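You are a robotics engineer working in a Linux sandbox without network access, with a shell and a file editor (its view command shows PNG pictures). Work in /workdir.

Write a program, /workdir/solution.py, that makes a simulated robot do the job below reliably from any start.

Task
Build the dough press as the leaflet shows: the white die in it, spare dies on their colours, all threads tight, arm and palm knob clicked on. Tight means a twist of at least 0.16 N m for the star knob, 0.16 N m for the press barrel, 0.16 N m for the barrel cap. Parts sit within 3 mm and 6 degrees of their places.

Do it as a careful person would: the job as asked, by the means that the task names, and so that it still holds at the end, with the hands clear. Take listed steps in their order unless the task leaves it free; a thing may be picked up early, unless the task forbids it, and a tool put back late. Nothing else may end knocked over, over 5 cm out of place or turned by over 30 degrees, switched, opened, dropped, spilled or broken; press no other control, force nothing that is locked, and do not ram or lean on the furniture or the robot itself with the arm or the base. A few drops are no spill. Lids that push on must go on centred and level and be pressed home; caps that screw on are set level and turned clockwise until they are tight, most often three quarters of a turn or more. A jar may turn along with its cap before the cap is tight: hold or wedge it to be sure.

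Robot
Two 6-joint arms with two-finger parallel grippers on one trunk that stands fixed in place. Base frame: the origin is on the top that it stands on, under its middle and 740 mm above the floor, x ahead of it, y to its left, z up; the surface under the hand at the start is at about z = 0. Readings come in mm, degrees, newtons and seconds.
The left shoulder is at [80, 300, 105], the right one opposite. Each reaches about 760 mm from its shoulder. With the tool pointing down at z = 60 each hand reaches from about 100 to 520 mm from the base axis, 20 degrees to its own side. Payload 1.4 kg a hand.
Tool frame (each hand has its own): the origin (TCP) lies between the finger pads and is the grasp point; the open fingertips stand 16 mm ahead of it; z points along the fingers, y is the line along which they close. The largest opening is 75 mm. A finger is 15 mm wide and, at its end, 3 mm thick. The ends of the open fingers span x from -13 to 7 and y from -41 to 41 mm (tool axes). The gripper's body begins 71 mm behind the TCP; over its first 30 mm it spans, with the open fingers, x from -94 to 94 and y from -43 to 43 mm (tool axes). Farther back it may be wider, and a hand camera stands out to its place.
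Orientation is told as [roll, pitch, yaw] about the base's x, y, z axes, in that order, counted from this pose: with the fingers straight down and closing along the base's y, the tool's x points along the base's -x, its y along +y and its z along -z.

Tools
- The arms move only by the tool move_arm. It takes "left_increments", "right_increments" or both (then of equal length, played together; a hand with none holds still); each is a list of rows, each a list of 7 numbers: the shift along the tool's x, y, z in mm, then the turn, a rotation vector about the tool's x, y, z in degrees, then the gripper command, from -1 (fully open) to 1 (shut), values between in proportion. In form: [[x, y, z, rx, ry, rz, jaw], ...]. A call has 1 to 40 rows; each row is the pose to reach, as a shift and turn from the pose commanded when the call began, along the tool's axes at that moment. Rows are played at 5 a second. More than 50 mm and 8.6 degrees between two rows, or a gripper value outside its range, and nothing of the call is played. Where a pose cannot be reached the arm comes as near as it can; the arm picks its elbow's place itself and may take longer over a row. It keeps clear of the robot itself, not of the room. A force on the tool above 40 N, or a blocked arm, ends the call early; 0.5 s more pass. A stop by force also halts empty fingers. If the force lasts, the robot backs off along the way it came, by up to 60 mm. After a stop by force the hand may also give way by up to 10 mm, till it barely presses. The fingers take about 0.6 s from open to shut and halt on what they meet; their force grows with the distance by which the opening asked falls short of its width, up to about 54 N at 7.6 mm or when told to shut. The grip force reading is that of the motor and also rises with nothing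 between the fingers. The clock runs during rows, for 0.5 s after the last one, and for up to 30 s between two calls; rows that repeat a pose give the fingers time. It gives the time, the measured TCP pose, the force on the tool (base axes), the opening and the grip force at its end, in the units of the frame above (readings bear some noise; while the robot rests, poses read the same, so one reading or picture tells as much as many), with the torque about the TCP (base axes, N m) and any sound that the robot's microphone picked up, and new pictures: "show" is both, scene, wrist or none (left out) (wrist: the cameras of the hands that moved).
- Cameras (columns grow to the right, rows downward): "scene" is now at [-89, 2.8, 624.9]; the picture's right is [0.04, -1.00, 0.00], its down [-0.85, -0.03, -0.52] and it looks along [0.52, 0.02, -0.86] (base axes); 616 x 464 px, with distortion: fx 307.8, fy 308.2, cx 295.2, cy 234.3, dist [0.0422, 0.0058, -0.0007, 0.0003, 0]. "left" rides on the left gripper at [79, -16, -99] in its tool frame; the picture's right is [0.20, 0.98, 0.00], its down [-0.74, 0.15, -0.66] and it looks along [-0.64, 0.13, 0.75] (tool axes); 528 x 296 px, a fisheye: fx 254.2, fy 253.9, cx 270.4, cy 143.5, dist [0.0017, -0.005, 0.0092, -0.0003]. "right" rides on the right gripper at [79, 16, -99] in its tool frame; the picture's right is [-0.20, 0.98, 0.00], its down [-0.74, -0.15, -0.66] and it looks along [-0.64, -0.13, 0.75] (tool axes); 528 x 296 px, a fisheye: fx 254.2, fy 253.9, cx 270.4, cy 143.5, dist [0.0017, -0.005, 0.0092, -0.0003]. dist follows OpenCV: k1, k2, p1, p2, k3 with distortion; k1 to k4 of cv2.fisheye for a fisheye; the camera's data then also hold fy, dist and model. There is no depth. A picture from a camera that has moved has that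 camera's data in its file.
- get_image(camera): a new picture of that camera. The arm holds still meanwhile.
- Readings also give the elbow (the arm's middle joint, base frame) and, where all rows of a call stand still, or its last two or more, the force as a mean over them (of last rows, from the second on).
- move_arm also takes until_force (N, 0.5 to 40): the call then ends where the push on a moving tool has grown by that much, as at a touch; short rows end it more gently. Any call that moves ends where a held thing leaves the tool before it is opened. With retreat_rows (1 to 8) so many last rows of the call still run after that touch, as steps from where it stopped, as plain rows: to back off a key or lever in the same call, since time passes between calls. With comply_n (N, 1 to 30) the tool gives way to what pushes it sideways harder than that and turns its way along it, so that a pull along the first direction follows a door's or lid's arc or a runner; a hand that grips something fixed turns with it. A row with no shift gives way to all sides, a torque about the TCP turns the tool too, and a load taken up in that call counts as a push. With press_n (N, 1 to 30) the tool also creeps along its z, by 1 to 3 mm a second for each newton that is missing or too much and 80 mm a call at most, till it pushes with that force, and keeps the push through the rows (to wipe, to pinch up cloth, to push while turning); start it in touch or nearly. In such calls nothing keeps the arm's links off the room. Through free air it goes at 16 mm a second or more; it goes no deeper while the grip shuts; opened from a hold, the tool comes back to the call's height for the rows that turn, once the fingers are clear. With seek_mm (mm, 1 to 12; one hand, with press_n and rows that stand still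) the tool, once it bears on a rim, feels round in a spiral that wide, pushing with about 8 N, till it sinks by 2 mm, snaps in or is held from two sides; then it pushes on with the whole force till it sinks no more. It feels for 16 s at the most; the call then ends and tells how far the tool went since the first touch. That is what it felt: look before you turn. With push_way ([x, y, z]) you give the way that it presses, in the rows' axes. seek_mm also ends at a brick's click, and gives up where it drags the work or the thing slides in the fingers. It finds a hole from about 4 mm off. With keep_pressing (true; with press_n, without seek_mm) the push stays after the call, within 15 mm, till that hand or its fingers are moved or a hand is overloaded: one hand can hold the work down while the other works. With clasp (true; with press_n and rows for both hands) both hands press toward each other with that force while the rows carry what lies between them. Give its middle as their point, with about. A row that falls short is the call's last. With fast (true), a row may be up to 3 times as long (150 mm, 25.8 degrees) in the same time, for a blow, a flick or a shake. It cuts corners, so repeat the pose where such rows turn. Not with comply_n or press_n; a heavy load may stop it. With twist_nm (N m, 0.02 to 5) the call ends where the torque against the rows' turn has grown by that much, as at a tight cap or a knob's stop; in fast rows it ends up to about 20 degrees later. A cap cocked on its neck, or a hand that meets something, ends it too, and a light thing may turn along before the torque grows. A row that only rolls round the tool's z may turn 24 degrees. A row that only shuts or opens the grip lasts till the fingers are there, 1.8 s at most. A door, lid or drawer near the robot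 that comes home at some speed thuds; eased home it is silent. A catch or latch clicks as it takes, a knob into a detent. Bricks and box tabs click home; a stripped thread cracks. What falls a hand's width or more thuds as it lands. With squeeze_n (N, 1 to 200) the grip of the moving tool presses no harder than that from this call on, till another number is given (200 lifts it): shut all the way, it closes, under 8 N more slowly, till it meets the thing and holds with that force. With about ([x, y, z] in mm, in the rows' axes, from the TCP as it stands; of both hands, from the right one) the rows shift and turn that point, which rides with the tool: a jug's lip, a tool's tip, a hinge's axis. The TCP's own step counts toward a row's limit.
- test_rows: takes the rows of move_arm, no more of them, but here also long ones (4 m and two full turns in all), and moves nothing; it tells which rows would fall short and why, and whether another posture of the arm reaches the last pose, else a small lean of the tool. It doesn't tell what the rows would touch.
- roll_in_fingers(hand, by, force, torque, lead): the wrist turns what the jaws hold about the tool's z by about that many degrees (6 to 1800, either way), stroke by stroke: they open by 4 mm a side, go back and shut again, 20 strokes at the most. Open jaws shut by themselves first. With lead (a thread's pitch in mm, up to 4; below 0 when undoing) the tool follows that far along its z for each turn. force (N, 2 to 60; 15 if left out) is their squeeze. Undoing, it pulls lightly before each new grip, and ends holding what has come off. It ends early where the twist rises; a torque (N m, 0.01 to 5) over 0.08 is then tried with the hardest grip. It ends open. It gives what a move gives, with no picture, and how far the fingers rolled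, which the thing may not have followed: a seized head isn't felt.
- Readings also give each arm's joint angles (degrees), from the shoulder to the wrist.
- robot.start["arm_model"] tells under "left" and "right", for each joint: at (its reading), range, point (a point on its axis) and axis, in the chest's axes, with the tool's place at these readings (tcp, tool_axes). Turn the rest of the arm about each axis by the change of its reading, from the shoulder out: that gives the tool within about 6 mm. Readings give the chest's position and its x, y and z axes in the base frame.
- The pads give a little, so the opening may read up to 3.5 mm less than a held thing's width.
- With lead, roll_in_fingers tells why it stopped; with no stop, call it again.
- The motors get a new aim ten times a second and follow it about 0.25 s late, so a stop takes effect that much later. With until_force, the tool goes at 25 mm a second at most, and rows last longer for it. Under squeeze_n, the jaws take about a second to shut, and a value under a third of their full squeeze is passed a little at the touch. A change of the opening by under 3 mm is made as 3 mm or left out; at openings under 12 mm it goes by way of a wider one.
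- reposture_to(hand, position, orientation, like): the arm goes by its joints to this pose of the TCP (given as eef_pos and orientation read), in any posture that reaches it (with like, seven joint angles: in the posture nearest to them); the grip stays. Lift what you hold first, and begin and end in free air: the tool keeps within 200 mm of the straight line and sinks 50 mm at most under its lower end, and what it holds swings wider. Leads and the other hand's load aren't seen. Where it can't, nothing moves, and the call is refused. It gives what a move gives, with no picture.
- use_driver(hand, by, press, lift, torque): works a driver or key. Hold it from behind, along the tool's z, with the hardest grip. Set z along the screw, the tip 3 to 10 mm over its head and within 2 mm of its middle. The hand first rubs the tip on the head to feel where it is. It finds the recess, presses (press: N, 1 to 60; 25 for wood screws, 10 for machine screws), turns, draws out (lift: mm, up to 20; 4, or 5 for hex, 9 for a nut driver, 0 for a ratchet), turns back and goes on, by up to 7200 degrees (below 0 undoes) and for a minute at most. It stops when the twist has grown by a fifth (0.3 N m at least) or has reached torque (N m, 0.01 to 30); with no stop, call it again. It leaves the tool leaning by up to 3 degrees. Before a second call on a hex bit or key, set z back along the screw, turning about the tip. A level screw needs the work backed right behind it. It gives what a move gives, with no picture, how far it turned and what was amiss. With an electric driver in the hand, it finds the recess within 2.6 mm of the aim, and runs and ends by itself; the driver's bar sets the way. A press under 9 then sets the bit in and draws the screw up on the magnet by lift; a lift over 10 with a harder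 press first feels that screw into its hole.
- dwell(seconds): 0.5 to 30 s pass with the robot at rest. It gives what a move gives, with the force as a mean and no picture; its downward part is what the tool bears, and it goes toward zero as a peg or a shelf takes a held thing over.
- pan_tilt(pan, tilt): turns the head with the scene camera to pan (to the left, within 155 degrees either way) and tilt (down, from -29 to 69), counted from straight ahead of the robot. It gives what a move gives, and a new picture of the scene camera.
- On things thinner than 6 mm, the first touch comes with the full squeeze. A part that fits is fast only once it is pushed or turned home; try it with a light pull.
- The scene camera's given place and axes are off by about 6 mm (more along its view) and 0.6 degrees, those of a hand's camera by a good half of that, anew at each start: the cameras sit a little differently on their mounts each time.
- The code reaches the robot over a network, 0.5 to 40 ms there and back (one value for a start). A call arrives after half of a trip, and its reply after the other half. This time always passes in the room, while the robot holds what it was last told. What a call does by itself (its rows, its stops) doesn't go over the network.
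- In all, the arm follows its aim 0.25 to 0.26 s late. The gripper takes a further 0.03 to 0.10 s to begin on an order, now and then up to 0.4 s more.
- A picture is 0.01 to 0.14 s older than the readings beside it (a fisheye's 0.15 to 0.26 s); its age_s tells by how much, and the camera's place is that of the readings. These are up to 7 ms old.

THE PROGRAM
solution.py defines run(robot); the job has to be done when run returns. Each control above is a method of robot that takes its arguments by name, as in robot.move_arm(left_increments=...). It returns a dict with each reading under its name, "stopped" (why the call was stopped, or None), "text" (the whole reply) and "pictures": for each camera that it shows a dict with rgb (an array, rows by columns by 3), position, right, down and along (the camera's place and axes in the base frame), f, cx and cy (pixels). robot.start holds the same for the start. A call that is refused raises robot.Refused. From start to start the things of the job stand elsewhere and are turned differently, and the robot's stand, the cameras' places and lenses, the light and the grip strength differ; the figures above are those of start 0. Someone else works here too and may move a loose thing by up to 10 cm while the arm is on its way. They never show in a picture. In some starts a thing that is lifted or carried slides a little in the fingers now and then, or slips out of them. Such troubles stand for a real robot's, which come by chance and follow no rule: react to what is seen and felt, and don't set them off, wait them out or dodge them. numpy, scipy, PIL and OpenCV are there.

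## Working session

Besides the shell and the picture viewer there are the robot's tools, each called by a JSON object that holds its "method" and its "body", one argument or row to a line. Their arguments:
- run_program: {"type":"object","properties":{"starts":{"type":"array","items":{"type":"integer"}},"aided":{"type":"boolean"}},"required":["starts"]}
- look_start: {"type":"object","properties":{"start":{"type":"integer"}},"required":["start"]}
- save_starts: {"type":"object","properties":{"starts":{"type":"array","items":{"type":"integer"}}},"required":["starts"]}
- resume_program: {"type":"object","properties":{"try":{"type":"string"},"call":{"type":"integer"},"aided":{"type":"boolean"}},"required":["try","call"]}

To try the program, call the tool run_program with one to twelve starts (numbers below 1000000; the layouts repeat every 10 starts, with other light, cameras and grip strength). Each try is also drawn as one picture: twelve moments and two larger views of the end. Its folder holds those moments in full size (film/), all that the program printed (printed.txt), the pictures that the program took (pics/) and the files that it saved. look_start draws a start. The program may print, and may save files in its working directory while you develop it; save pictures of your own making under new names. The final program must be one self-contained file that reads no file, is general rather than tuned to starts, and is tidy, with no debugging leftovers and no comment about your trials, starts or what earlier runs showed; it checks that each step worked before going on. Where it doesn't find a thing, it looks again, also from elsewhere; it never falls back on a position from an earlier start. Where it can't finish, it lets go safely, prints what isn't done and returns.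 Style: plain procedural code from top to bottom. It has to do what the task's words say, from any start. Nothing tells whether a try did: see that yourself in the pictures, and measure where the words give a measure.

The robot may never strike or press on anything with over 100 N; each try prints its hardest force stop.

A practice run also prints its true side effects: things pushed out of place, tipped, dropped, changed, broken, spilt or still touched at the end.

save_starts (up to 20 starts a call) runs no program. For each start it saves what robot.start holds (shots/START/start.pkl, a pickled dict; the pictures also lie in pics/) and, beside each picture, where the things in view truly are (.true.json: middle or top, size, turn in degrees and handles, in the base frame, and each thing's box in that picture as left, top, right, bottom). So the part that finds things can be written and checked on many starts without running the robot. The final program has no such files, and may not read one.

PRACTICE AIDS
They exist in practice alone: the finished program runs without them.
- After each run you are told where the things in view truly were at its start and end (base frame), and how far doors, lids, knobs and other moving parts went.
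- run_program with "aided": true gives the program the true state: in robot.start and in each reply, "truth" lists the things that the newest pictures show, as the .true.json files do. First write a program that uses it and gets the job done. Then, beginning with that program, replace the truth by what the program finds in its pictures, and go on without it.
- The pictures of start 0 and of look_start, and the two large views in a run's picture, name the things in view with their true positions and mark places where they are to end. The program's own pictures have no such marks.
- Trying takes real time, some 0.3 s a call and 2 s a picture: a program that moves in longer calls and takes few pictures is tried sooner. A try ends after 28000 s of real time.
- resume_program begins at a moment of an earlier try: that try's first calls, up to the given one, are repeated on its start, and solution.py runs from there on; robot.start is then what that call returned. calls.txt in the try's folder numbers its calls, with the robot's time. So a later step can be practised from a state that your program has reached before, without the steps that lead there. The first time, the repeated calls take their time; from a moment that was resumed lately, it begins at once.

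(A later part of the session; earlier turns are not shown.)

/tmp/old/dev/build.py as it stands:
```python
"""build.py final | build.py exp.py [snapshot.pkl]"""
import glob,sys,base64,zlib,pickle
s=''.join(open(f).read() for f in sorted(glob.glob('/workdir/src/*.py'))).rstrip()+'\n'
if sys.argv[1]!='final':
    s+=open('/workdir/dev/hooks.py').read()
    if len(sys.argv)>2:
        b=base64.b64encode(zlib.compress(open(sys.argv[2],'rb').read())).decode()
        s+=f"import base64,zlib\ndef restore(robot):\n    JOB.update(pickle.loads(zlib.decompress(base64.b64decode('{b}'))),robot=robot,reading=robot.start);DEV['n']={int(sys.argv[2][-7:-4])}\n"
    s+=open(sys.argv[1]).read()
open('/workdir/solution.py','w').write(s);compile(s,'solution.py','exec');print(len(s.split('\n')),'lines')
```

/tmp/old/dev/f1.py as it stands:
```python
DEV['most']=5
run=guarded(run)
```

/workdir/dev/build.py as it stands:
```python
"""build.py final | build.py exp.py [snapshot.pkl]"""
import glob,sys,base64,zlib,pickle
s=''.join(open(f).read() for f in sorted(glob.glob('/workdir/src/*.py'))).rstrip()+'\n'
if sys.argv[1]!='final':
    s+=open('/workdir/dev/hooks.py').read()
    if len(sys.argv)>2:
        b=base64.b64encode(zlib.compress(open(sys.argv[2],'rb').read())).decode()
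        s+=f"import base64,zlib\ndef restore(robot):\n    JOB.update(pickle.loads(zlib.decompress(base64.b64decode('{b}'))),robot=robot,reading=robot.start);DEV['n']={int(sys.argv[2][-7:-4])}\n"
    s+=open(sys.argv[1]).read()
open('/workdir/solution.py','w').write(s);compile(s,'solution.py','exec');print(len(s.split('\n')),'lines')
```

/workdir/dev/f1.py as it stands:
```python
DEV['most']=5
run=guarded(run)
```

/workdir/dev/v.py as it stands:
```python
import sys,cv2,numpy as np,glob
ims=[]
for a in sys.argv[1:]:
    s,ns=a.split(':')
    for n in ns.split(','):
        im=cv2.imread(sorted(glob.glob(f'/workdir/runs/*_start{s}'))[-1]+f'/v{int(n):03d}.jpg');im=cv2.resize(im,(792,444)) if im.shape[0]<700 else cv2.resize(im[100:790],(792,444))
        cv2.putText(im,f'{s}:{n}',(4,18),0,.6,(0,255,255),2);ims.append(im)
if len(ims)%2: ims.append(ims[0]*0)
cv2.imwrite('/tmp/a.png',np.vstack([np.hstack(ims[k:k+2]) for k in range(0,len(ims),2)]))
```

```bash
cd /workdir/dev; OMP_NUM_THREADS=1 python3 r15.py; python3 build.py f1.py
```

```text
248 18 21 red die 0.0 0.0 0.0
248 71 88 green die 0.0 15.448482098148148 15.448482098148148
249 105 108 blue die 0.0 2.8550982938199088 2.8550982938199088
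255 177 180 drip cup 0.0 0.0 0.0
256 78 81 green die 0.5270110286443241 0.4148138087455866 0.4148138087455866
256 115 118 blue die 0.0 0.0 0.0
256 371 374 white die 0.0 0.0 0.0
257 166 169 drip cup 0.5968952774778824 2.5545803789800257 2.5545803789800257
258 18 21 red die 0.0 0.0 0.0
258 69 86 green die 0.0 15.202659271533058 15.202659271533058
260 379 396 white die 0.0 15.046616218479388 15.046616218479388
263 90 107 green die 0.0 15.59627047842017 15.59627047842017
265 182 185 drip cup 0.0 8.949393468625507 14.666192812421128
265 223 226 drip cup 1.3528805607649321 1.0694989623505347 1.0694989623505347
265 427 431 drip cup 0.0 0.0 2.7490153424087644
268 23 26 red die 0.0 0.0 0.0
268 79 96 green die 0.0 15.56346355363734 15.56346355363734
2161 lines
Traceback (most recent call last):
  File "/workdir/dev/r15.py", line 6, in <module>
    L=open(d+'/log.txt').read();s=int(d.split('start')[1])
      ~~~~^^^^^^^^^^^^^^
FileNotFoundError: [Errno 2] No such file or directory: '/workdir/runs/029_start0/log.txt'
```

View /tmp/a.png

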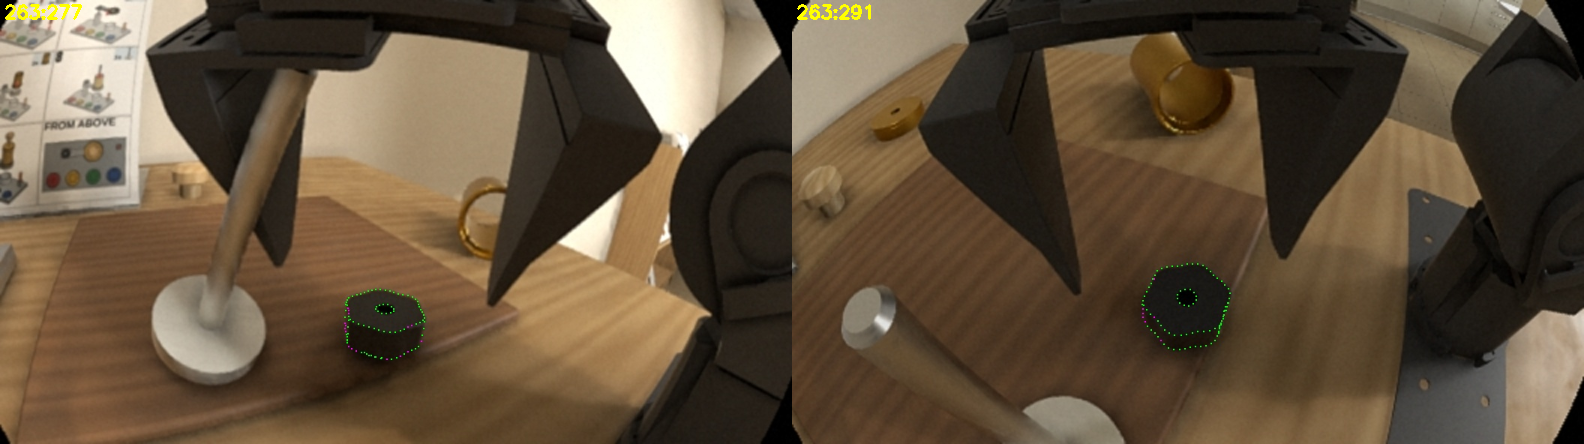

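```bash
cd /workdir/dev; mv ../runs/029_start0 ../runs/other/; OMP_NUM_THREADS=1 python3 r15.py >/dev/null
```

```text
(no output)
```

View /tmp/a.png

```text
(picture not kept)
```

```bash
cd /workdir/dev; python3 build.py f1.py; rm -rf src_030; cp -r ../src src_030
```

```text
2161 lines
```

{"method": "run_program", "body": {
  "starts": [275,276,285,286],
  "aided": true
}}

```text
start 275: the program ran to its end; ended at 1400 s after 777 calls; force stops 0; side effects: none; picture: runs/030_start275/film.png
truly, at the start (base frame, mm): dough press stand middle [234.0, 90.0, 60.0], turned -88.0 degrees; green press die middle [371.0, 299.0, 14.0], turned -97.0 degrees; white press die middle [299.0, 308.0, 14.0], turned -6.0 degrees; red press die middle [368.0, 199.0, 6.0], turned 155.0 degrees; blue press die middle [270.0, 605.0, 6.0], turned -56.0 degrees; yellow press die middle [260.0, 379.0, 14.0], turned -180.0 degrees; steel drip cup middle [514.0, 406.0, 17.0], turned -99.0 degrees; cleaning pin middle [183.0, 297.0, 39.0], turned -180.0 degrees; press plunger middle [170.0, -392.0, 58.0], turned -109.0 degrees; press arm middle [336.0, -250.0, 18.0], turned 22.0 degrees; star knob middle [207.0, -289.0, 18.0], turned -152.0 degrees; press barrel middle [-8.0, -152.0, 29.0], turned 13.0 degrees; barrel cap middle [346.0, -414.0, 8.0], turned -28.0 degrees; palm knob middle [265.0, -374.0, 17.0], turned -110.0 degrees; press parts board middle [272.0, -204.0, 4.0], turned -90.0 degrees; die board middle [260.0, 379.0, 15.0], turned -90.0 degrees
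truly, at the end (base frame, mm): dough press stand middle [234.0, 84.0, 60.0], turned -91.0 degrees; green press die middle [192.0, 51.0, 18.0], turned 142.0 degrees; red press die middle [194.0, 183.0, 18.0], turned 104.0 degrees; blue press die middle [190.0, -14.0, 18.0], turned -98.0 degrees; yellow press die middle [192.0, 118.0, 18.0], turned 59.0 degrees; steel drip cup middle [269.0, 54.0, 29.0], turned 150.0 degrees; cleaning pin middle [276.0, -29.0, 48.0], turned 87.0 degrees; press plunger middle [270.0, 53.0, 180.0], turned -9.0 degrees; press arm middle [270.0, 90.0, 105.0], turned -91.0 degrees; star knob middle [271.0, 143.0, 117.0], turned -42.0 degrees; press barrel middle [270.0, 53.0, 150.0], turned -92.0 degrees; barrel cap middle [270.0, 53.0, 188.0], turned 59.0 degrees; palm knob middle [270.0, 53.0, 240.0], turned -11.0 degrees
[432] TROUBLE ('barrel',) the left arm stopped: a pose was out of reach
the dough press is built
[777] real 2549 s, sim 1400 s, cpu 208 s

start 276: the program ran to its end; ended at 1412 s after 782 calls; force stops 0; side effects: none; picture: runs/030_start276/film.png
truly, at the start (base frame, mm): dough press stand middle [295.0, 87.0, 60.0], turned -90.0 degrees; green press die middle [500.0, 358.0, 6.0], turned -180.0 degrees; red press die middle [356.0, 276.0, 14.0], turned -72.0 degrees; blue press die middle [458.0, 578.0, 6.0], turned 143.0 degrees; yellow press die middle [310.0, 379.0, 14.0], turned -180.0 degrees; steel drip cup middle [221.0, 596.0, 17.0], turned -82.0 degrees; cleaning pin middle [233.0, 297.0, 39.0], turned -180.0 degrees; press plunger middle [550.0, -234.0, 58.0], turned 79.0 degrees; press arm middle [355.0, -98.0, 18.0], turned -3.0 degrees; star knob middle [424.0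, -5.0, 10.0], turned 57.0 degrees; press barrel middle [461.0, -370.0, 29.0], turned 78.0 degrees; barrel cap middle [384.0, -246.0, 16.0], turned -159.0 degrees; palm knob middle [149.0, -313.0, 17.0], turned -112.0 degrees; press parts board middle [310.0, -206.0, 4.0], turned -90.0 degrees; die board middle [310.0, 379.0, 15.0], turned -90.0 degrees; dough press leaflet middle [580.0, 87.0, 133.0], turned -90.0 degrees
truly, at the end (base frame, mm): dough press stand middle [293.0, 87.0, 60.0], turned -91.0 degrees; green press die middle [251.0, 55.0, 18.0], turned 48.0 degrees; red press die middle [253.0, 188.0, 18.0], turned 156.0 degrees; blue press die middle [249.0, -12.0, 18.0], turned 52.0 degrees; yellow press die middle [252.0, 122.0, 18.0], turned 59.0 degrees; steel drip cup middle [328.0, 56.0, 29.0], turned 118.0 degrees; cleaning pin middle [335.0, -26.0, 48.0], turned 99.0 degrees; press plunger middle [329.0, 56.0, 180.0], turned 126.0 degrees; press arm middle [329.0, 93.0, 105.0], turned -91.0 degrees; star knob middle [330.0, 146.0, 117.0], turned 119.0 degrees; press barrel middle [328.0, 56.0, 150.0], turned -91.0 degrees; barrel cap middle [328.0, 56.0, 188.0], turned -110.0 degrees; palm knob middle [329.0, 56.0, 240.0], turned 27.0 degrees
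the dough press is built
[782] real 2628 s, sim 1412 s, cpu 213 s

start 285: the program ran to its end; ended at 1394 s after 790 calls; force stops 0; side effects: none; picture: runs/030_start285/film.png
truly, at the start (base frame, mm): dough press stand middle [234.0, 90.0, 60.0], turned -88.0 degrees; green press die middle [371.0, 299.0, 14.0], turned -97.0 degrees; white press die middle [299.0, 308.0, 14.0], turned -6.0 degrees; red press die middle [368.0, 199.0, 6.0], turned 155.0 degrees; blue press die middle [270.0, 605.0, 6.0], turned -56.0 degrees; yellow press die middle [260.0, 379.0, 14.0], turned -180.0 degrees; steel drip cup middle [514.0, 406.0, 17.0], turned -99.0 degrees; cleaning pin middle [183.0, 297.0, 39.0], turned -180.0 degrees; press plunger middle [170.0, -392.0, 58.0], turned -109.0 degrees; press arm middle [336.0, -250.0, 18.0], turned 22.0 degrees; star knob middle [207.0, -289.0, 18.0], turned -152.0 degrees; press barrel middle [-8.0, -152.0, 29.0], turned 13.0 degrees; barrel cap middle [346.0, -414.0, 8.0], turned -28.0 degrees; palm knob middle [265.0, -374.0, 17.0], turned -110.0 degrees; press parts board middle [272.0, -204.0, 4.0], turned -90.0 degrees; die board middle [260.0, 379.0, 15.0], turned -90.0 degrees
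truly, at the end (base frame, mm): dough press stand middle [233.0, 91.0, 60.0], turned -89.0 degrees; green press die middle [192.0, 56.0, 18.0], turned 125.0 degrees; red press die middle [188.0, 189.0, 18.0], turned 97.0 degrees; blue press die middle [194.0, -8.0, 18.0], turned -95.0 degrees; yellow press die middle [191.0, 123.0, 18.0], turned 61.0 degrees; steel drip cup middle [271.0, 62.0, 29.0], turned -177.0 degrees; cleaning pin middle [281.0, -20.0, 48.0], turned 82.0 degrees; press plunger middle [269.0, 62.0, 180.0], turned -12.0 degrees; press arm middle [269.0, 98.0, 105.0], turned -89.0 degrees; star knob middle [268.0, 152.0, 117.0], turned -39.0 degrees; press barrel middle [270.0, 62.0, 150.0], turned 169.0 degrees; barrel cap middle [270.0, 62.0, 188.0], turned 100.0 degrees; palm knob middle [269.0, 62.0, 240.0], turned -10.0 degrees
[221] TROUBLE ('press arm',) the press arm slipped out of the fingers
the dough press is built
[790] real 2545 s, sim 1394 s, cpu 217 s

start 286: the program ran to its end; ended at 1674 s after 918 calls; force stops 0; side effects: none; picture: runs/030_start286/film.png
truly, at the start (base frame, mm): dough press stand middle [295.0, 87.0, 60.0], turned -90.0 degrees; green press die middle [500.0, 358.0, 6.0], turned -180.0 degrees; red press die middle [356.0, 276.0, 14.0], turned -72.0 degrees; blue press die middle [458.0, 578.0, 6.0], turned 143.0 degrees; yellow press die middle [310.0, 379.0, 14.0], turned -180.0 degrees; steel drip cup middle [221.0, 596.0, 17.0], turned -82.0 degrees; cleaning pin middle [233.0, 297.0, 39.0], turned -180.0 degrees; press plunger middle [550.0, -234.0, 58.0], turned 79.0 degrees; press arm middle [355.0, -98.0, 18.0], turned -3.0 degrees; star knob middle [424.0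, -5.0, 10.0], turned 57.0 degrees; press barrel middle [461.0, -370.0, 29.0], turned 78.0 degrees; barrel cap middle [384.0, -246.0, 16.0], turned -159.0 degrees; palm knob middle [149.0, -313.0, 17.0], turned -112.0 degrees; die board middle [310.0, 379.0, 15.0], turned -90.0 degrees; press parts board middle [310.0, -206.0, 4.0], turned -90.0 degrees; dough press leaflet middle [580.0, 87.0, 133.0], turned -90.0 degrees
truly, at the end (base frame, mm): dough press stand middle [292.0, 88.0, 60.0], turned -92.0 degrees; green press die middle [249.0, 55.0, 18.0], turned 68.0 degrees; red press die middle [253.0, 189.0, 18.0], turned 156.0 degrees; blue press die middle [248.0, -9.0, 18.0], turned 72.0 degrees; yellow press die middle [251.0, 123.0, 18.0], turned 58.0 degrees; steel drip cup middle [327.0, 56.0, 29.0], turned -173.0 degrees; cleaning pin middle [333.0, -25.0, 48.0], turned 99.0 degrees; press plunger middle [327.0, 56.0, 180.0], turned 127.0 degrees; press arm middle [328.0, 93.0, 105.0], turned -92.0 degrees; star knob middle [330.0, 147.0, 117.0], turned 118.0 degrees; press barrel middle [327.0, 57.0, 150.0], turned -92.0 degrees; barrel cap middle [327.0, 57.0, 188.0], turned -93.0 degrees; palm knob middle [327.0, 56.0, 240.0], turned 27.0 degrees
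[380] TROUBLE ('white die',) found no grip for the white die
[396] TROUBLE ('white die',) the white die is not to be found
[412] TROUBLE ('white die',) the white die is not to be found
[444] TROUBLE ('white die',) the white die is not to be found
the dough press is built
[918] real 3202 s, sim 1674 s, cpu 290 s
```

```bash
cd /workdir; awk -F'[][ ]' '$2>=355 && $2<=480' runs/030_start286/log.txt | grep -v "agree\|spot stand\|withdraw\|  move\|repo \|survey\|  pan_\|test every\|body_cost" | cut -c1-200 | head -120
```

```text
[355 611s] SCAN scene camera {'white die': None}
[356 615s] SCAN scene camera {'white die': None}
[357 618s] SCAN scene camera {'white die': None}
[357 618s] >> watch left . .
[359 624s] << watch left . . True
[360 624s] SCAN left camera {'white die': None}
[360 624s] >> watch left . .
[361 627s] << watch left . . True
[362 627s] SCAN left camera {'white die': None}
[362 627s] >> watch left . .
[363 630s] << watch left . . True
[364 630s] SCAN left camera {'white die': None}
[364 630s] >> watch left . .
[365 635s] << watch left . . True
[366 635s] SCAN left camera {'white die': None}
[366 635s] >> fold_napkin .
[376 658s] SCAN scene camera {'white die': [-251.0, -204.0]}
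[377 662s] SCAN scene camera {'palm knob': [1.0, -1.0]}
[377 662s] << fold_napkin . 
[377 662s] >> look_closely white die
[377 662s] >> watch left . .
[379 668s] << watch left . . True
[380 668s] SCAN left camera {'white die': None}
[380 668s] << look_closely white die False
[380 668s] >> plan white die
[380 668s] TROUBLE ('white die',) found no grip for the white die
[384 676s] SCAN scene camera {'white die': None}
[385 680s] SCAN scene camera {'white die': None}
[386 683s] SCAN scene camera {'white die': None}
[386 683s] >> fit_part white die
[386 683s] SNAP white die
[387 686s] SCAN scene camera {'white die': None}
[388 690s] SCAN scene camera {'white die': None}
[389 694s] SCAN scene camera {'white die': None}
[389 694s] >> watch left . .
[391 699s] << watch left . . True
[392 699s] SCAN left camera {'white die': None}
[392 699s] >> watch left . .
[393 703s] << watch left . . True
[394 703s] SCAN left camera {'white die': None}
[394 703s] >> watch left . .
[394 703s] << watch left . . False
[394 703s] >> watch left . .
[395 707s] << watch left . . True
[396 707s] SCAN left camera {'white die': None}
[396 707s] TROUBLE ('white die',) the white die is not to be found
[400 713s] SCAN scene camera {'white die': None}
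[401 717s] SCAN scene camera {'white die': None}
[402 721s] SCAN scene camera {'white die': None}
[402 721s] >> fit_part white die
[402 721s] SNAP white die
[403 724s] SCAN scene camera {'white die': None}
[404 728s] SCAN scene camera {'white die': None}
[405 732s] SCAN scene camera {'white die': None}
[405 732s] >> watch left . .
[407 737s] << watch left . . True
[408 737s] SCAN left camera {'white die': None}
[408 737s] >> watch left . .
[409 741s] << watch left . . True
[410 741s] SCAN left camera {'white die': None}
[410 741s] >> watch left . .
[410 741s] << watch left . . False
[410 741s] >> watch left . .
[411 744s] << watch left . . True
[412 744s] SCAN left camera {'white die': None}
[412 744s] TROUBLE ('white die',) the white die is not to be found
[416 751s] SCAN scene camera {'white die': None}
[417 756s] SCAN scene camera {'white die': None}
[418 759s] SCAN scene camera {'palm knob': None}
[418 759s] SCAN scene camera {'white die': None}
[418 759s] >> calibrate left
[418 759s] >> watch left . . . 260
[420 766s] << watch left . . . 260 True
[422 766s] spot left board left  True m 0.78 n 64 s 3.3 d [ 1.7  1.9  0.7 -0.  -0.1 -0.2] err [-0.8 -1.3 -0.1] tilt 0/0
[422 766s] >> watch left . . left camera 200
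[423 772s] << watch left . . left camera 200 True
[425 772s] spot left board left  True m 0.87 n 35 s 0.7 d [-0.4  0.  -0.5 -0.   0.1  0. ] 
[425 772s] << calibrate left 
[425 772s] >> calibrate right
[426 776s] >> watch right . . . 260
[428 780s] << watch right . . . 260 True
[430 780s] spot right board right True m 0.84 n 78 s 1.5 d [ 0.9 -0.3 -0.3  0.  -0.  -0. ] err [-0.2  0.3 -0.3] tilt 0/0
[430 780s] >> watch right . . right camera 200
[431 785s] << watch right . . right camera 200 True
[433 785s] spot right board right True m 0.92 n 67 s 0.9 d [ 0.   0.3 -1.   0.1  0.1  0. ] err [-0.2  0.4 -0.3] tilt 0/0
[433 785s] << calibrate right 
[433 785s] >> fit_part white die
[433 785s] SNAP white die
[435 792s] SCAN scene camera {'white die': None}
[436 796s] SCAN scene camera {'white die': None}
[437 799s] SCAN scene camera {'white die': None}
[437 799s] >> watch left . .
[439 805s] << watch left . . True
[440 805s] SCAN left camera {'white die': None}
[440 805s] >> watch left . .
[441 810s] << watch left . . True
[442 810s] SCAN left camera {'white die': None}
[442 810s] >> watch left . .
[442 810s] << watch left . . False
[442 810s] >> watch left . .
[443 813s] << watch left . . True
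[444 813s] SCAN left camera {'white die': None}
[444 813s] TROUBLE ('white die',) the white die is not to be found
[448 820s] SCAN scene camera {'white die': None}
[449 824s] SCAN scene camera {'white die': None}
[450 827s] SCAN scene camera {'white die': [-1.0, -2.0]}
[450 827s] >> fit_part white die
[450 827s] SNAP white die
[450 827s] >> look_closely white die
[450 827s] >> watch left . .
[452 833s] << watch left . . True
[453 833s] spot white die left  True m 0.62 n 69 s 2.8 d [-0.2  0.9  2.3  1.1 -1.2  0. ] err [-1.3 -1.5  0.3] tilt 1/0
[453 833s] << look_closely white die True
[453 833s] >> plan white die
[454 833s] << plan white die ('left', 30, 46, None)
[454 833s] >> fold_napkin .
[465 861s] SCAN scene camera {'palm knob': None}
[465 861s] << fold_napkin . 
[465 861s] >> look_closely white die
[465 861s] >> watch left . .
```

```bash
cd /workdir; awk -F'[][ ]' '$2>=415 && $2<=445' runs/030_start275/log.txt | grep -v "agree\|spot stand" | cut -c1-330 | head -70
```

```text
[415 712s] spot press arm left  True m 0.72 n 230 s 0.6 d [-0.   0.2  0.1  0.   0.  -0. ] 
[415 712s] spot press arm right True m 0.67 n 256 s 0.6 d [-0.  0.  0. -0. -0. -0.] err [ 0.1 -0.  -0.2] tilt 0/0
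[415 712s] spot white die left  True m 0.82 n 55 s 0.5 d [-0.7 -0.6  0.8 -0.2 -0.1  0. ] 
[415 712s] spot white die right True m 0.81 n 53 s 5.7 d [ 1.   0.2 -1.3  1.5  0.1 -0. ] err [-0.5 -0.4 -0.6] tilt 1/0
[415 712s] spot white die left  True m 0.83 n 55 s 0.1 d [-1.  -0.7  1.2 -0.3  0.1  0. ] 
[415 712s] spot white die right True m 0.81 n 53 s 5.9 d [ 1.4  0.3 -1.7  1.7 -0.1 -0. ] err [-0.5 -0.4 -0.6] tilt 1/0
[415 712s]   == STUDY white die [-1.2 -0.1 -0.1] tilt [ 0.7 -1.1] sd [0.31, 0.26, 0.33] white die c=[272.0, 63.0, 116.0] yaw -54.0 tilt 0 (call 415)
[415 712s] << check_seat white die left 
[415 712s] << fit_part white die 
[416 712s] >> fit_part barrel
[416 712s] SNAP barrel
[416 712s] >> look_closely barrel
[417 716s]    move l 11 {'fast': True} [333.4 306.2 517.5] e [ -1. -37.  95.  17.  89.   1.] F [0.9, -2.5, 3.9] [-0.06, 0.14, 0.04] op 66.2 
[417 716s] >> watch right . .
[418 719s]    move r 11 {'fast': True} [ -31.6 -157.2  123. ] e [104. -32. 128.  75.  84.  87.] F [3.7, 4.3, 1.8] [0.05, 0.05, 0.05] op 74.8 
[418 719s] << watch right . . True
[419 719s] SCAN right camera {'barrel': [-1.0, 1.0]}
[419 719s] << look_closely barrel False
[419 719s] >> plan barrel
[419 719s] >> body_cost right barrel .
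[420 719s]   test right hand would fall short: row 23, 25, 26, 27, 28, 29, 31, 32 (row 23: the arm would meet the robot's body; short by 25.0 mm and 0.0 degrees; no clear posture reaches the last pose from here; it doe
[420 719s] << body_cost right barrel . 1000.0
[420 719s] >> body_cost left barrel .
[421 732s]    move r 15 {'fast': True} [ 345.3 -299.6  514.4] e [ -1. -37.  96.  15.  87.  -2.] F [-0.6, 1.7, -3.9] [0.0, 0.13, 0.1] op 74.8 
[422 732s]   test left hand would fall short: row 28, 29, 32 (row 28: the arm would meet the robot's body; short by 6.0 mm and 0.0 degrees; no clear posture reaches the last pose from here; it does with the tool turned
[422 732s] << body_cost left barrel . 40
[422 732s] >> body_cost left barrel .
[423 732s]   test left hand would fall short: row 23, 25, 27, 28, 29, 31, 32 (row 23: the arm would meet the robot's body; short by 10.0 mm and 0.0 degrees; no clear posture reaches the last pose from here; it does wit
[423 732s] << body_cost left barrel . 1000.0
[423 732s] >> body_cost right barrel .
[424 732s]   test right hand would fall short: row 23, 25, 26, 27, 28, 29, 30, 31, 32 (row 23: the arm would meet the robot's body; short by 24.0 mm and 0.0 degrees; no clear posture reaches the last pose from here; it
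[424 732s] << body_cost right barrel . 1000.0
[424 732s] >> body_cost left barrel .
[425 732s]   test every row is in reach
[425 732s] << body_cost left barrel . 0
[425 732s] << plan barrel ('left', 62, 53, None)
[425 732s] >> grasp barrel left .
[426 733s]    repo l 0  [334.4 305.1 517.6] e [ -1. -36.  95.  17.  89.   1.] F [-0.4, -0.4, 0.5] [0.01, 0.01, 0.01] op 66.2 
[427 737s]    move l 19 {'fast': True} [  37.2 -124.2   81.3] e [75. 22. 98. 47. 58. 89.] F [-0.9, 3.7, 0.6] [-0.09, -0.15, 0.01] op 75.0 
[428 737s] spot barrel left  True m 0.87 n 90 s 1.6 d [-0.9 -0.3 -1.3  0.2  1.7 -0. ] err [-1.5 -0.1 -2.4] tilt 93/93
[429 739s]    move l 4 {'fast': False} [  34.1 -130.8   71.1] e [75. 25. 99. 45. 56. 89.] F [1.3, 0.2, 2.9] [0.05, -0.11, -0.04] op 75.0 
[430 741s]    move l 8 {'fast': False} [   6.2 -146.1   31.6] e [ 79.  29. 101.  34.  56.  94.] F [1.1, 1.5, 2.0] [0.05, 0.08, -0.07] op 75.0 
[431 742s]    move l 4 {'fast': False} [   7.  -145.3   26.8] e [ 80.  30. 101.  34.  57.  94.] F [1.5, 3.2, 3.3] [0.1, -0.11, -0.07] op 75.0 
[432 743s]    move l 2 {'fast': False} [   8.  -145.8   27.1] e [ 80.  30. 101.  34.  57.  94.] F [1.0, 4.2, 1.9] [0.08, 0.02, -0.08] op 75.0 left hand out of reach, approached as far as the arm can: row 1 (row 1: the arm would meet the robot's body; short by 7.0 mm and 1.0 degrees)
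[432 743s] TROUBLE ('barrel',) the left arm stopped: a pose was out of reach
[432 743s] >> withdraw left
[433 744s]    repo l 0  [   7.5 -145.9   26.6] e [ 79.  30. 101.  34.  57.  94.] F [0.5, -0.1, -0.4] [0.03, 0.01, -0.04] op 75.0 
[434 744s]    move l 1 {'fast': False} [   9.3 -145.9   26.6] e [ 79.  30. 101.  34.  57.  94.] F [-1.8, 3.6, -0.7] [-0.07, -0.06, -0.02] op 75.0 
[435 745s]    move l 1 {'fast': False, 'squeeze_n': 200} [   8.8 -145.8   26.8] e [ 79.  30. 101.  34.  57.  94.] F [-1.1, 5.1, -1.1] [-0.05, 0.01, 0.03] op 75.0 
[436 747s]    move l 8 {'fast': False} [  33.6 -130.6   59.5] e [ 75.  26. 100.  43.  56.  90.] F [-0.7, 1.3, -4.3] [-0.05, -0.11, 0.07] op 75.0 
[437 751s]    move l 17 {'fast': True} [327.9 295.5 529. ] e [  1. -36.  93.  18.  89.   1.] F [-0.6, -2.4, -4.4] [-0.03, 0.18, -0.08] op 75.0 
[437 751s] << withdraw left 
[437 751s] >> withdraw right
[437 751s] << withdraw right 
[437 751s] >> withdraw left
[437 751s] << withdraw left 
[437 751s] >> withdraw right
[437 751s] << withdraw right 
[437 751s] >> survey
[438 752s]    pan_ r 0 {'pan': 25.0, 'tilt': 58.0} [ 342.7 -300.9  519.4] e [ -1. -37.  95.  14.  87.  -3.] F [-0.7, 1.7, -3.1] [0.01, 0.09, 0.07] op 74.8 
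[439 756s]    pan_ r 0 {'pan': 2.323332821080628, 'tilt': 57.0} [ 342.7 -301.1  519.7] e [ -1. -37.  95.  14.  87.  -3.] F [0.4, 1.8, -3.1] [-0.01, 0.11, 0.07] op 74.8 
[439 756s] << survey 
[439 756s] >> fit_part barrel
[439 756s] SNAP barrel
[439 756s] >> look_closely barrel
[439 756s] >> watch right . .
[440 757s]    repo r 0  [ 342.8 -299.9  519.8] e [ -1. -37.  95.  14.  87.  -3.] F [-0.1, 0.4, -0.6] [0.01, -0.01, 0.05] op 74.8 
[441 761s]    move r 18 {'fast': True} [ -28.5 -161.8  122.6] e [103. -30. 127.  75.  83.  74.] F [1.4, 0.5, 1.4] [0.08, -0.09, 0.05] op 74.8 
[441 761s] << watch right . . True
[442 761s] SCAN right camera {'barrel': [-2.0, 0.0]}
```

```bash
cd /workdir/dev; python3 v.py 286:355,360,366,376,380,384,392,450,453; awk -F'[][ ]' '$2>=366 && $2<=377' ../runs/030_start286/log.txt | grep "move" | cut -c1-200;  awk -F'[][ ]' '$2>=454 && $2<=500' ../runs/030_start286/log.txt | grep -v "agree\|spot stand" | cut -c1-200 | head -50
```

```text
[367 639s]    move l 12 {'fast': True} [519.1 416.1  75.8] e [-13.  27.  85.  38.  94.  -0.] F [-8.0, -3.6, -1.9] [0.01, 0.07, 0.06] op 44.2 
[368 642s]    move l 11 {'fast': False} [516.4 415.1  18.3] e [-13.  29.  94.  26.  94.  -1.] F [0.8, -0.3, 3.6] [-0.11, 0.06, 0.05] op 44.2 
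[369 645s]    move l 1 {'fast': False, 'squeeze_n': 20} [516.6 414.6  18.3] e [-13.  29.  94.  26.  94.  -1.] F [-1.8, -1.6, 3.7] [-0.12, 0.07, 0.0] op 2.2 
[370 647s]    move l 7 {'fast': False} [519.8 414.7  72.1] e [-13.  27.  84.  38.  94.  -0.] F [-0.3, -0.4, -4.1] [0.02, -0.06, -0.01] op 2.2 
[371 649s]    move l 9 {'fast': False} [562.6 458.1  76.7] e [-16.  39.  65.  44.  93.  -3.] F [-10.2, -3.3, -3.5] [0.06, -0.12, 0.08] op 2.2 
[372 651s]    move l 6 {'fast': False} [561.9 457.5  47.1] e [-16.  40.  70.  39.  92.  -4.] F [0.9, -0.2, 3.2] [-0.02, 0.12, 0.12] op 2.2 
[373 652s]    move l 1 {'fast': False, 'squeeze_n': 200} [561.9 457.4  45.7] e [-16.  40.  70.  39.  92.  -4.] F [0.9, -0.4, 3.7] [-0.01, 0.06, 0.09] op 54.7 
[374 654s]    move l 8 {'fast': False} [565.6 454.6 117.6] e [-16.  40.  55.  53.  92.  -4.] F [-12.0, -3.1, -4.9] [0.01, -0.11, -0.06] op 54.7 
[375 657s]    move l 11 {'fast': True} [343.2 307.6 517.7] e [ -0. -37.  95.  15.  93.  -1.] F [0.1, 2.0, 4.4] [0.0, 0.11, 0.04] op 54.7 
[454 833s]   test every row is in reach
[454 833s] << body_cost left white die . 0
[454 833s] << plan white die ('left', 30, 46, None)
[454 833s] >> fold_napkin .
[455 838s]    move l 7 {'fast': False} [571.8 463.4  65.2] e [-13.  38.  72.  36. 113.  23.] F [10.5, 3.4, 2.1] [-0.13, 0.03, 0.02] op 43.8 
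[456 841s]    move l 11 {'fast': False} [573.2 459.5  15.1] e [-12.  39.  83.  22. 113.  23.] F [-0.5, 0.2, 3.6] [-0.09, 0.1, -0.04] op 43.8 
[457 844s]    move l 1 {'fast': False, 'squeeze_n': 20} [574.  461.2  15.3] e [-12.  39.  83.  21. 113.  23.] F [-1.1, 0.3, 3.2] [-0.05, 0.12, -0.03] op 2.2 
[458 846s]    move l 7 {'fast': False} [574.7 464.1  66.2] e [-12.  37.  73.  34. 113.  23.] F [-0.9, -0.9, -4.1] [0.05, -0.09, 0.04] op 2.2 
[459 848s]    move l 10 {'fast': False} [613.1 509.4  78.9] e [-16.  50.  48.  43. 111.  20.] F [-11.6, -3.1, -2.6] [0.02, -0.09, 0.07] op 2.2 
[460 850s]    move l 7 {'fast': False} [613.7 506.9  47. ] e [-16.  50.  55.  36. 111.  20.] F [1.1, -0.4, 2.3] [-0.11, 0.05, 0.01] op 2.2 
[461 851s]    move l 1 {'fast': False, 'squeeze_n': 200} [613.7 506.7  46.8] e [-16.  50.  55.  36. 111.  20.] F [-0.2, -0.8, 2.3] [-0.07, 0.06, 0.0] op 55.0 
[462 854s]    move l 9 {'fast': False} [615.3 510.6 120.9] e [-16.  53.  34.  53. 111.  20.] F [-12.9, -3.2, -4.6] [-0.01, -0.05, -0.09] op 55.0 
[462 854s] >> survey
[463 857s]    move l 12 {'fast': True} [343.3 308.2 518.6] e [ -0. -37.  95.  14.  93.  -1.] F [-0.1, 2.1, 3.8] [-0.04, 0.13, 0.07] op 55.0 
[464 858s]    pan_ r 0 {'pan': 25.0, 'tilt': 58.0} [ 325.6 -302.6  520.9] e [ -1. -36.  96.  19.  89.  -4.] F [-0.4, 0.7, 1.1] [0.05, 0.1, -0.01] op 74.9 
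[465 861s]    pan_ r 0 {'pan': 0.25933844243612647, 'tilt': 57.0} [ 325.6 -302.6  521. ] e [ -1. -36.  96.  19.  89.  -4.] F [0.2, 1.1, 1.6] [0.04, 0.08, -0.03] op 74.9 
[465 861s] SCAN scene camera {'palm knob': None}
[465 861s] << survey 
[465 861s] << fold_napkin . 
[465 861s] >> look_closely white die
[465 861s] >> watch left . .
[466 864s]    repo l 0  [344.7 308.1 516.7] e [ -0. -37.  95.  14.  92.  -2.] F [0.4, 0.2, 0.3] [-0.01, 0.0, 0.01] op 55.0 
[467 868s]    move l 14 {'fast': True} [529.4 406.2  91.2] e [-13.  45.  49.  71.  95.  27.] F [-10.0, -2.9, -3.6] [-0.03, -0.09, -0.09] op 74.9 
[467 868s] << watch left . . True
[468 868s] spot white die left  True m 0.84 n 69 s 6.6 d [-0.2 -0.7 -1.7 -0.   0.3  0.1] err [-0.1  0.5  0.1] tilt 1/0
[468 868s] SCAN left camera {'white die': [0.0, 0.0]}
[468 868s] << look_closely white die False
[468 868s] >> plan white die
[468 868s] >> body_cost left white die .
[469 868s]   test every row is in reach
[469 868s] << body_cost left white die . 0
[469 868s] << plan white die ('left', 30, 46, None)
[469 868s] >> grasp white die left .
[470 873s]    move l 7 {'fast': False} [533.5 417.5  39.7] e [ -9.  34.  82.  38. 111.  29.] F [8.6, 2.0, 0.0] [-0.07, 0.12, -0.07] op 74.9 
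[471 873s] spot white die left  True m 0.73 n 69 s 0.2 d [ 1.  -0.1 -0.1 -0.   0.3 -0. ] err [ 1.   0.1 -0.4] tilt 2/0
[472 875s]    move l 7 {'fast': True} [540.1 417.1  56.7] e [ -9.  33.  80.  38. 111.  29.] F [-0.5, 1.8, 2.0] [-0.04, -0.08, -0.11] op 74.9 
[473 875s] spot white die left  True m 0.78 n 69 s 1.5 d [-0.9 -0.6 -0.3 -0.3  0.1 -0. ] err [ 0.5 -0.2 -0.4] tilt 1/0
[474 877s]    move l 6 {'fast': False} [536.9 418.5  54.8] e [ -9.  33.  80.  39. 111.  29.] F [-0.8, -0.6, 2.3] [-0.09, 0.09, 0.02] op 74.9 
[475 877s] spot white die left  True m 0.75 n 69 s 1.0 d [-0.  -0.5 -0.3 -0.1 -0.  -0. ] err [ 0.5 -0.5 -0.5] tilt 1/0
[476 879s]    move l 5 {'fast': False} [541.2 420.7  39.6] e [ -9.  35.  81.  37. 111.  28.] F [0.7, -1.7, 3.8] [0.03, 0.08, 0.09] op 65.9 
[477 881s]    move l 6 {'fast': False} [546.8 428.5  21.9] e [-10.  37.  81.  34. 110.  28.] F [-8.8, -2.2, 0.0] [0.03, 0.1, 0.09] op 65.9 
[478 882s]    move l 3 {'fast': False} [550.2 432.1  21.2] e [-11.  38.  80.  34. 110.  28.] F [-7.9, -2.2, 0.0] [-0.05, -0.08, 0.02] op 65.9 
[479 883s]    move l 2 {'fast': False} [547.4 426.9  16.2] e [-10.  38.  80.  34. 110.  28.] F [1.5, 0.1, 3.8] [-0.14, 0.01, -0.04] op 65.9 
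[480 884s]    move l 2 {'fast': False} [547.3 429.4  17. ] e [-10.  38.  80.  34. 110.  28.] F [-9.0, -0.5, -0.6] [-0.07, -0.15, 0.04] op 65.9 
[481 885s]    move l 1 {'fast': False, 'squeeze_n': 200} [546.4 429.7  17. ] e [-10.  38.  80.  35. 110.  28.] F [-10.5, -1.3, -1.1] [-0.07, -0.1, 0.0] op 44.2 
[481 885s] << grasp white die left . True
[482 887s]    move l 5 {'fast': False} [545.7 429.5  39. ] e [-10.  37.  76.  40. 110.  28.] F [-1.4, 0.9, -4.2] [-0.03, -0.14, -0.04] op 44.2 
[482 887s] >> line_up white die left
[483 893s]    move l 19 {'fast': True} [322.9  58.6 145.1] e [ 47.   3.  97.  52. 107.  27.] F [6.0, -3.8, 2.1] [0.11, 0.0, -0.03] op 44.2 
[483 893s] >> watch right . . left camera
```

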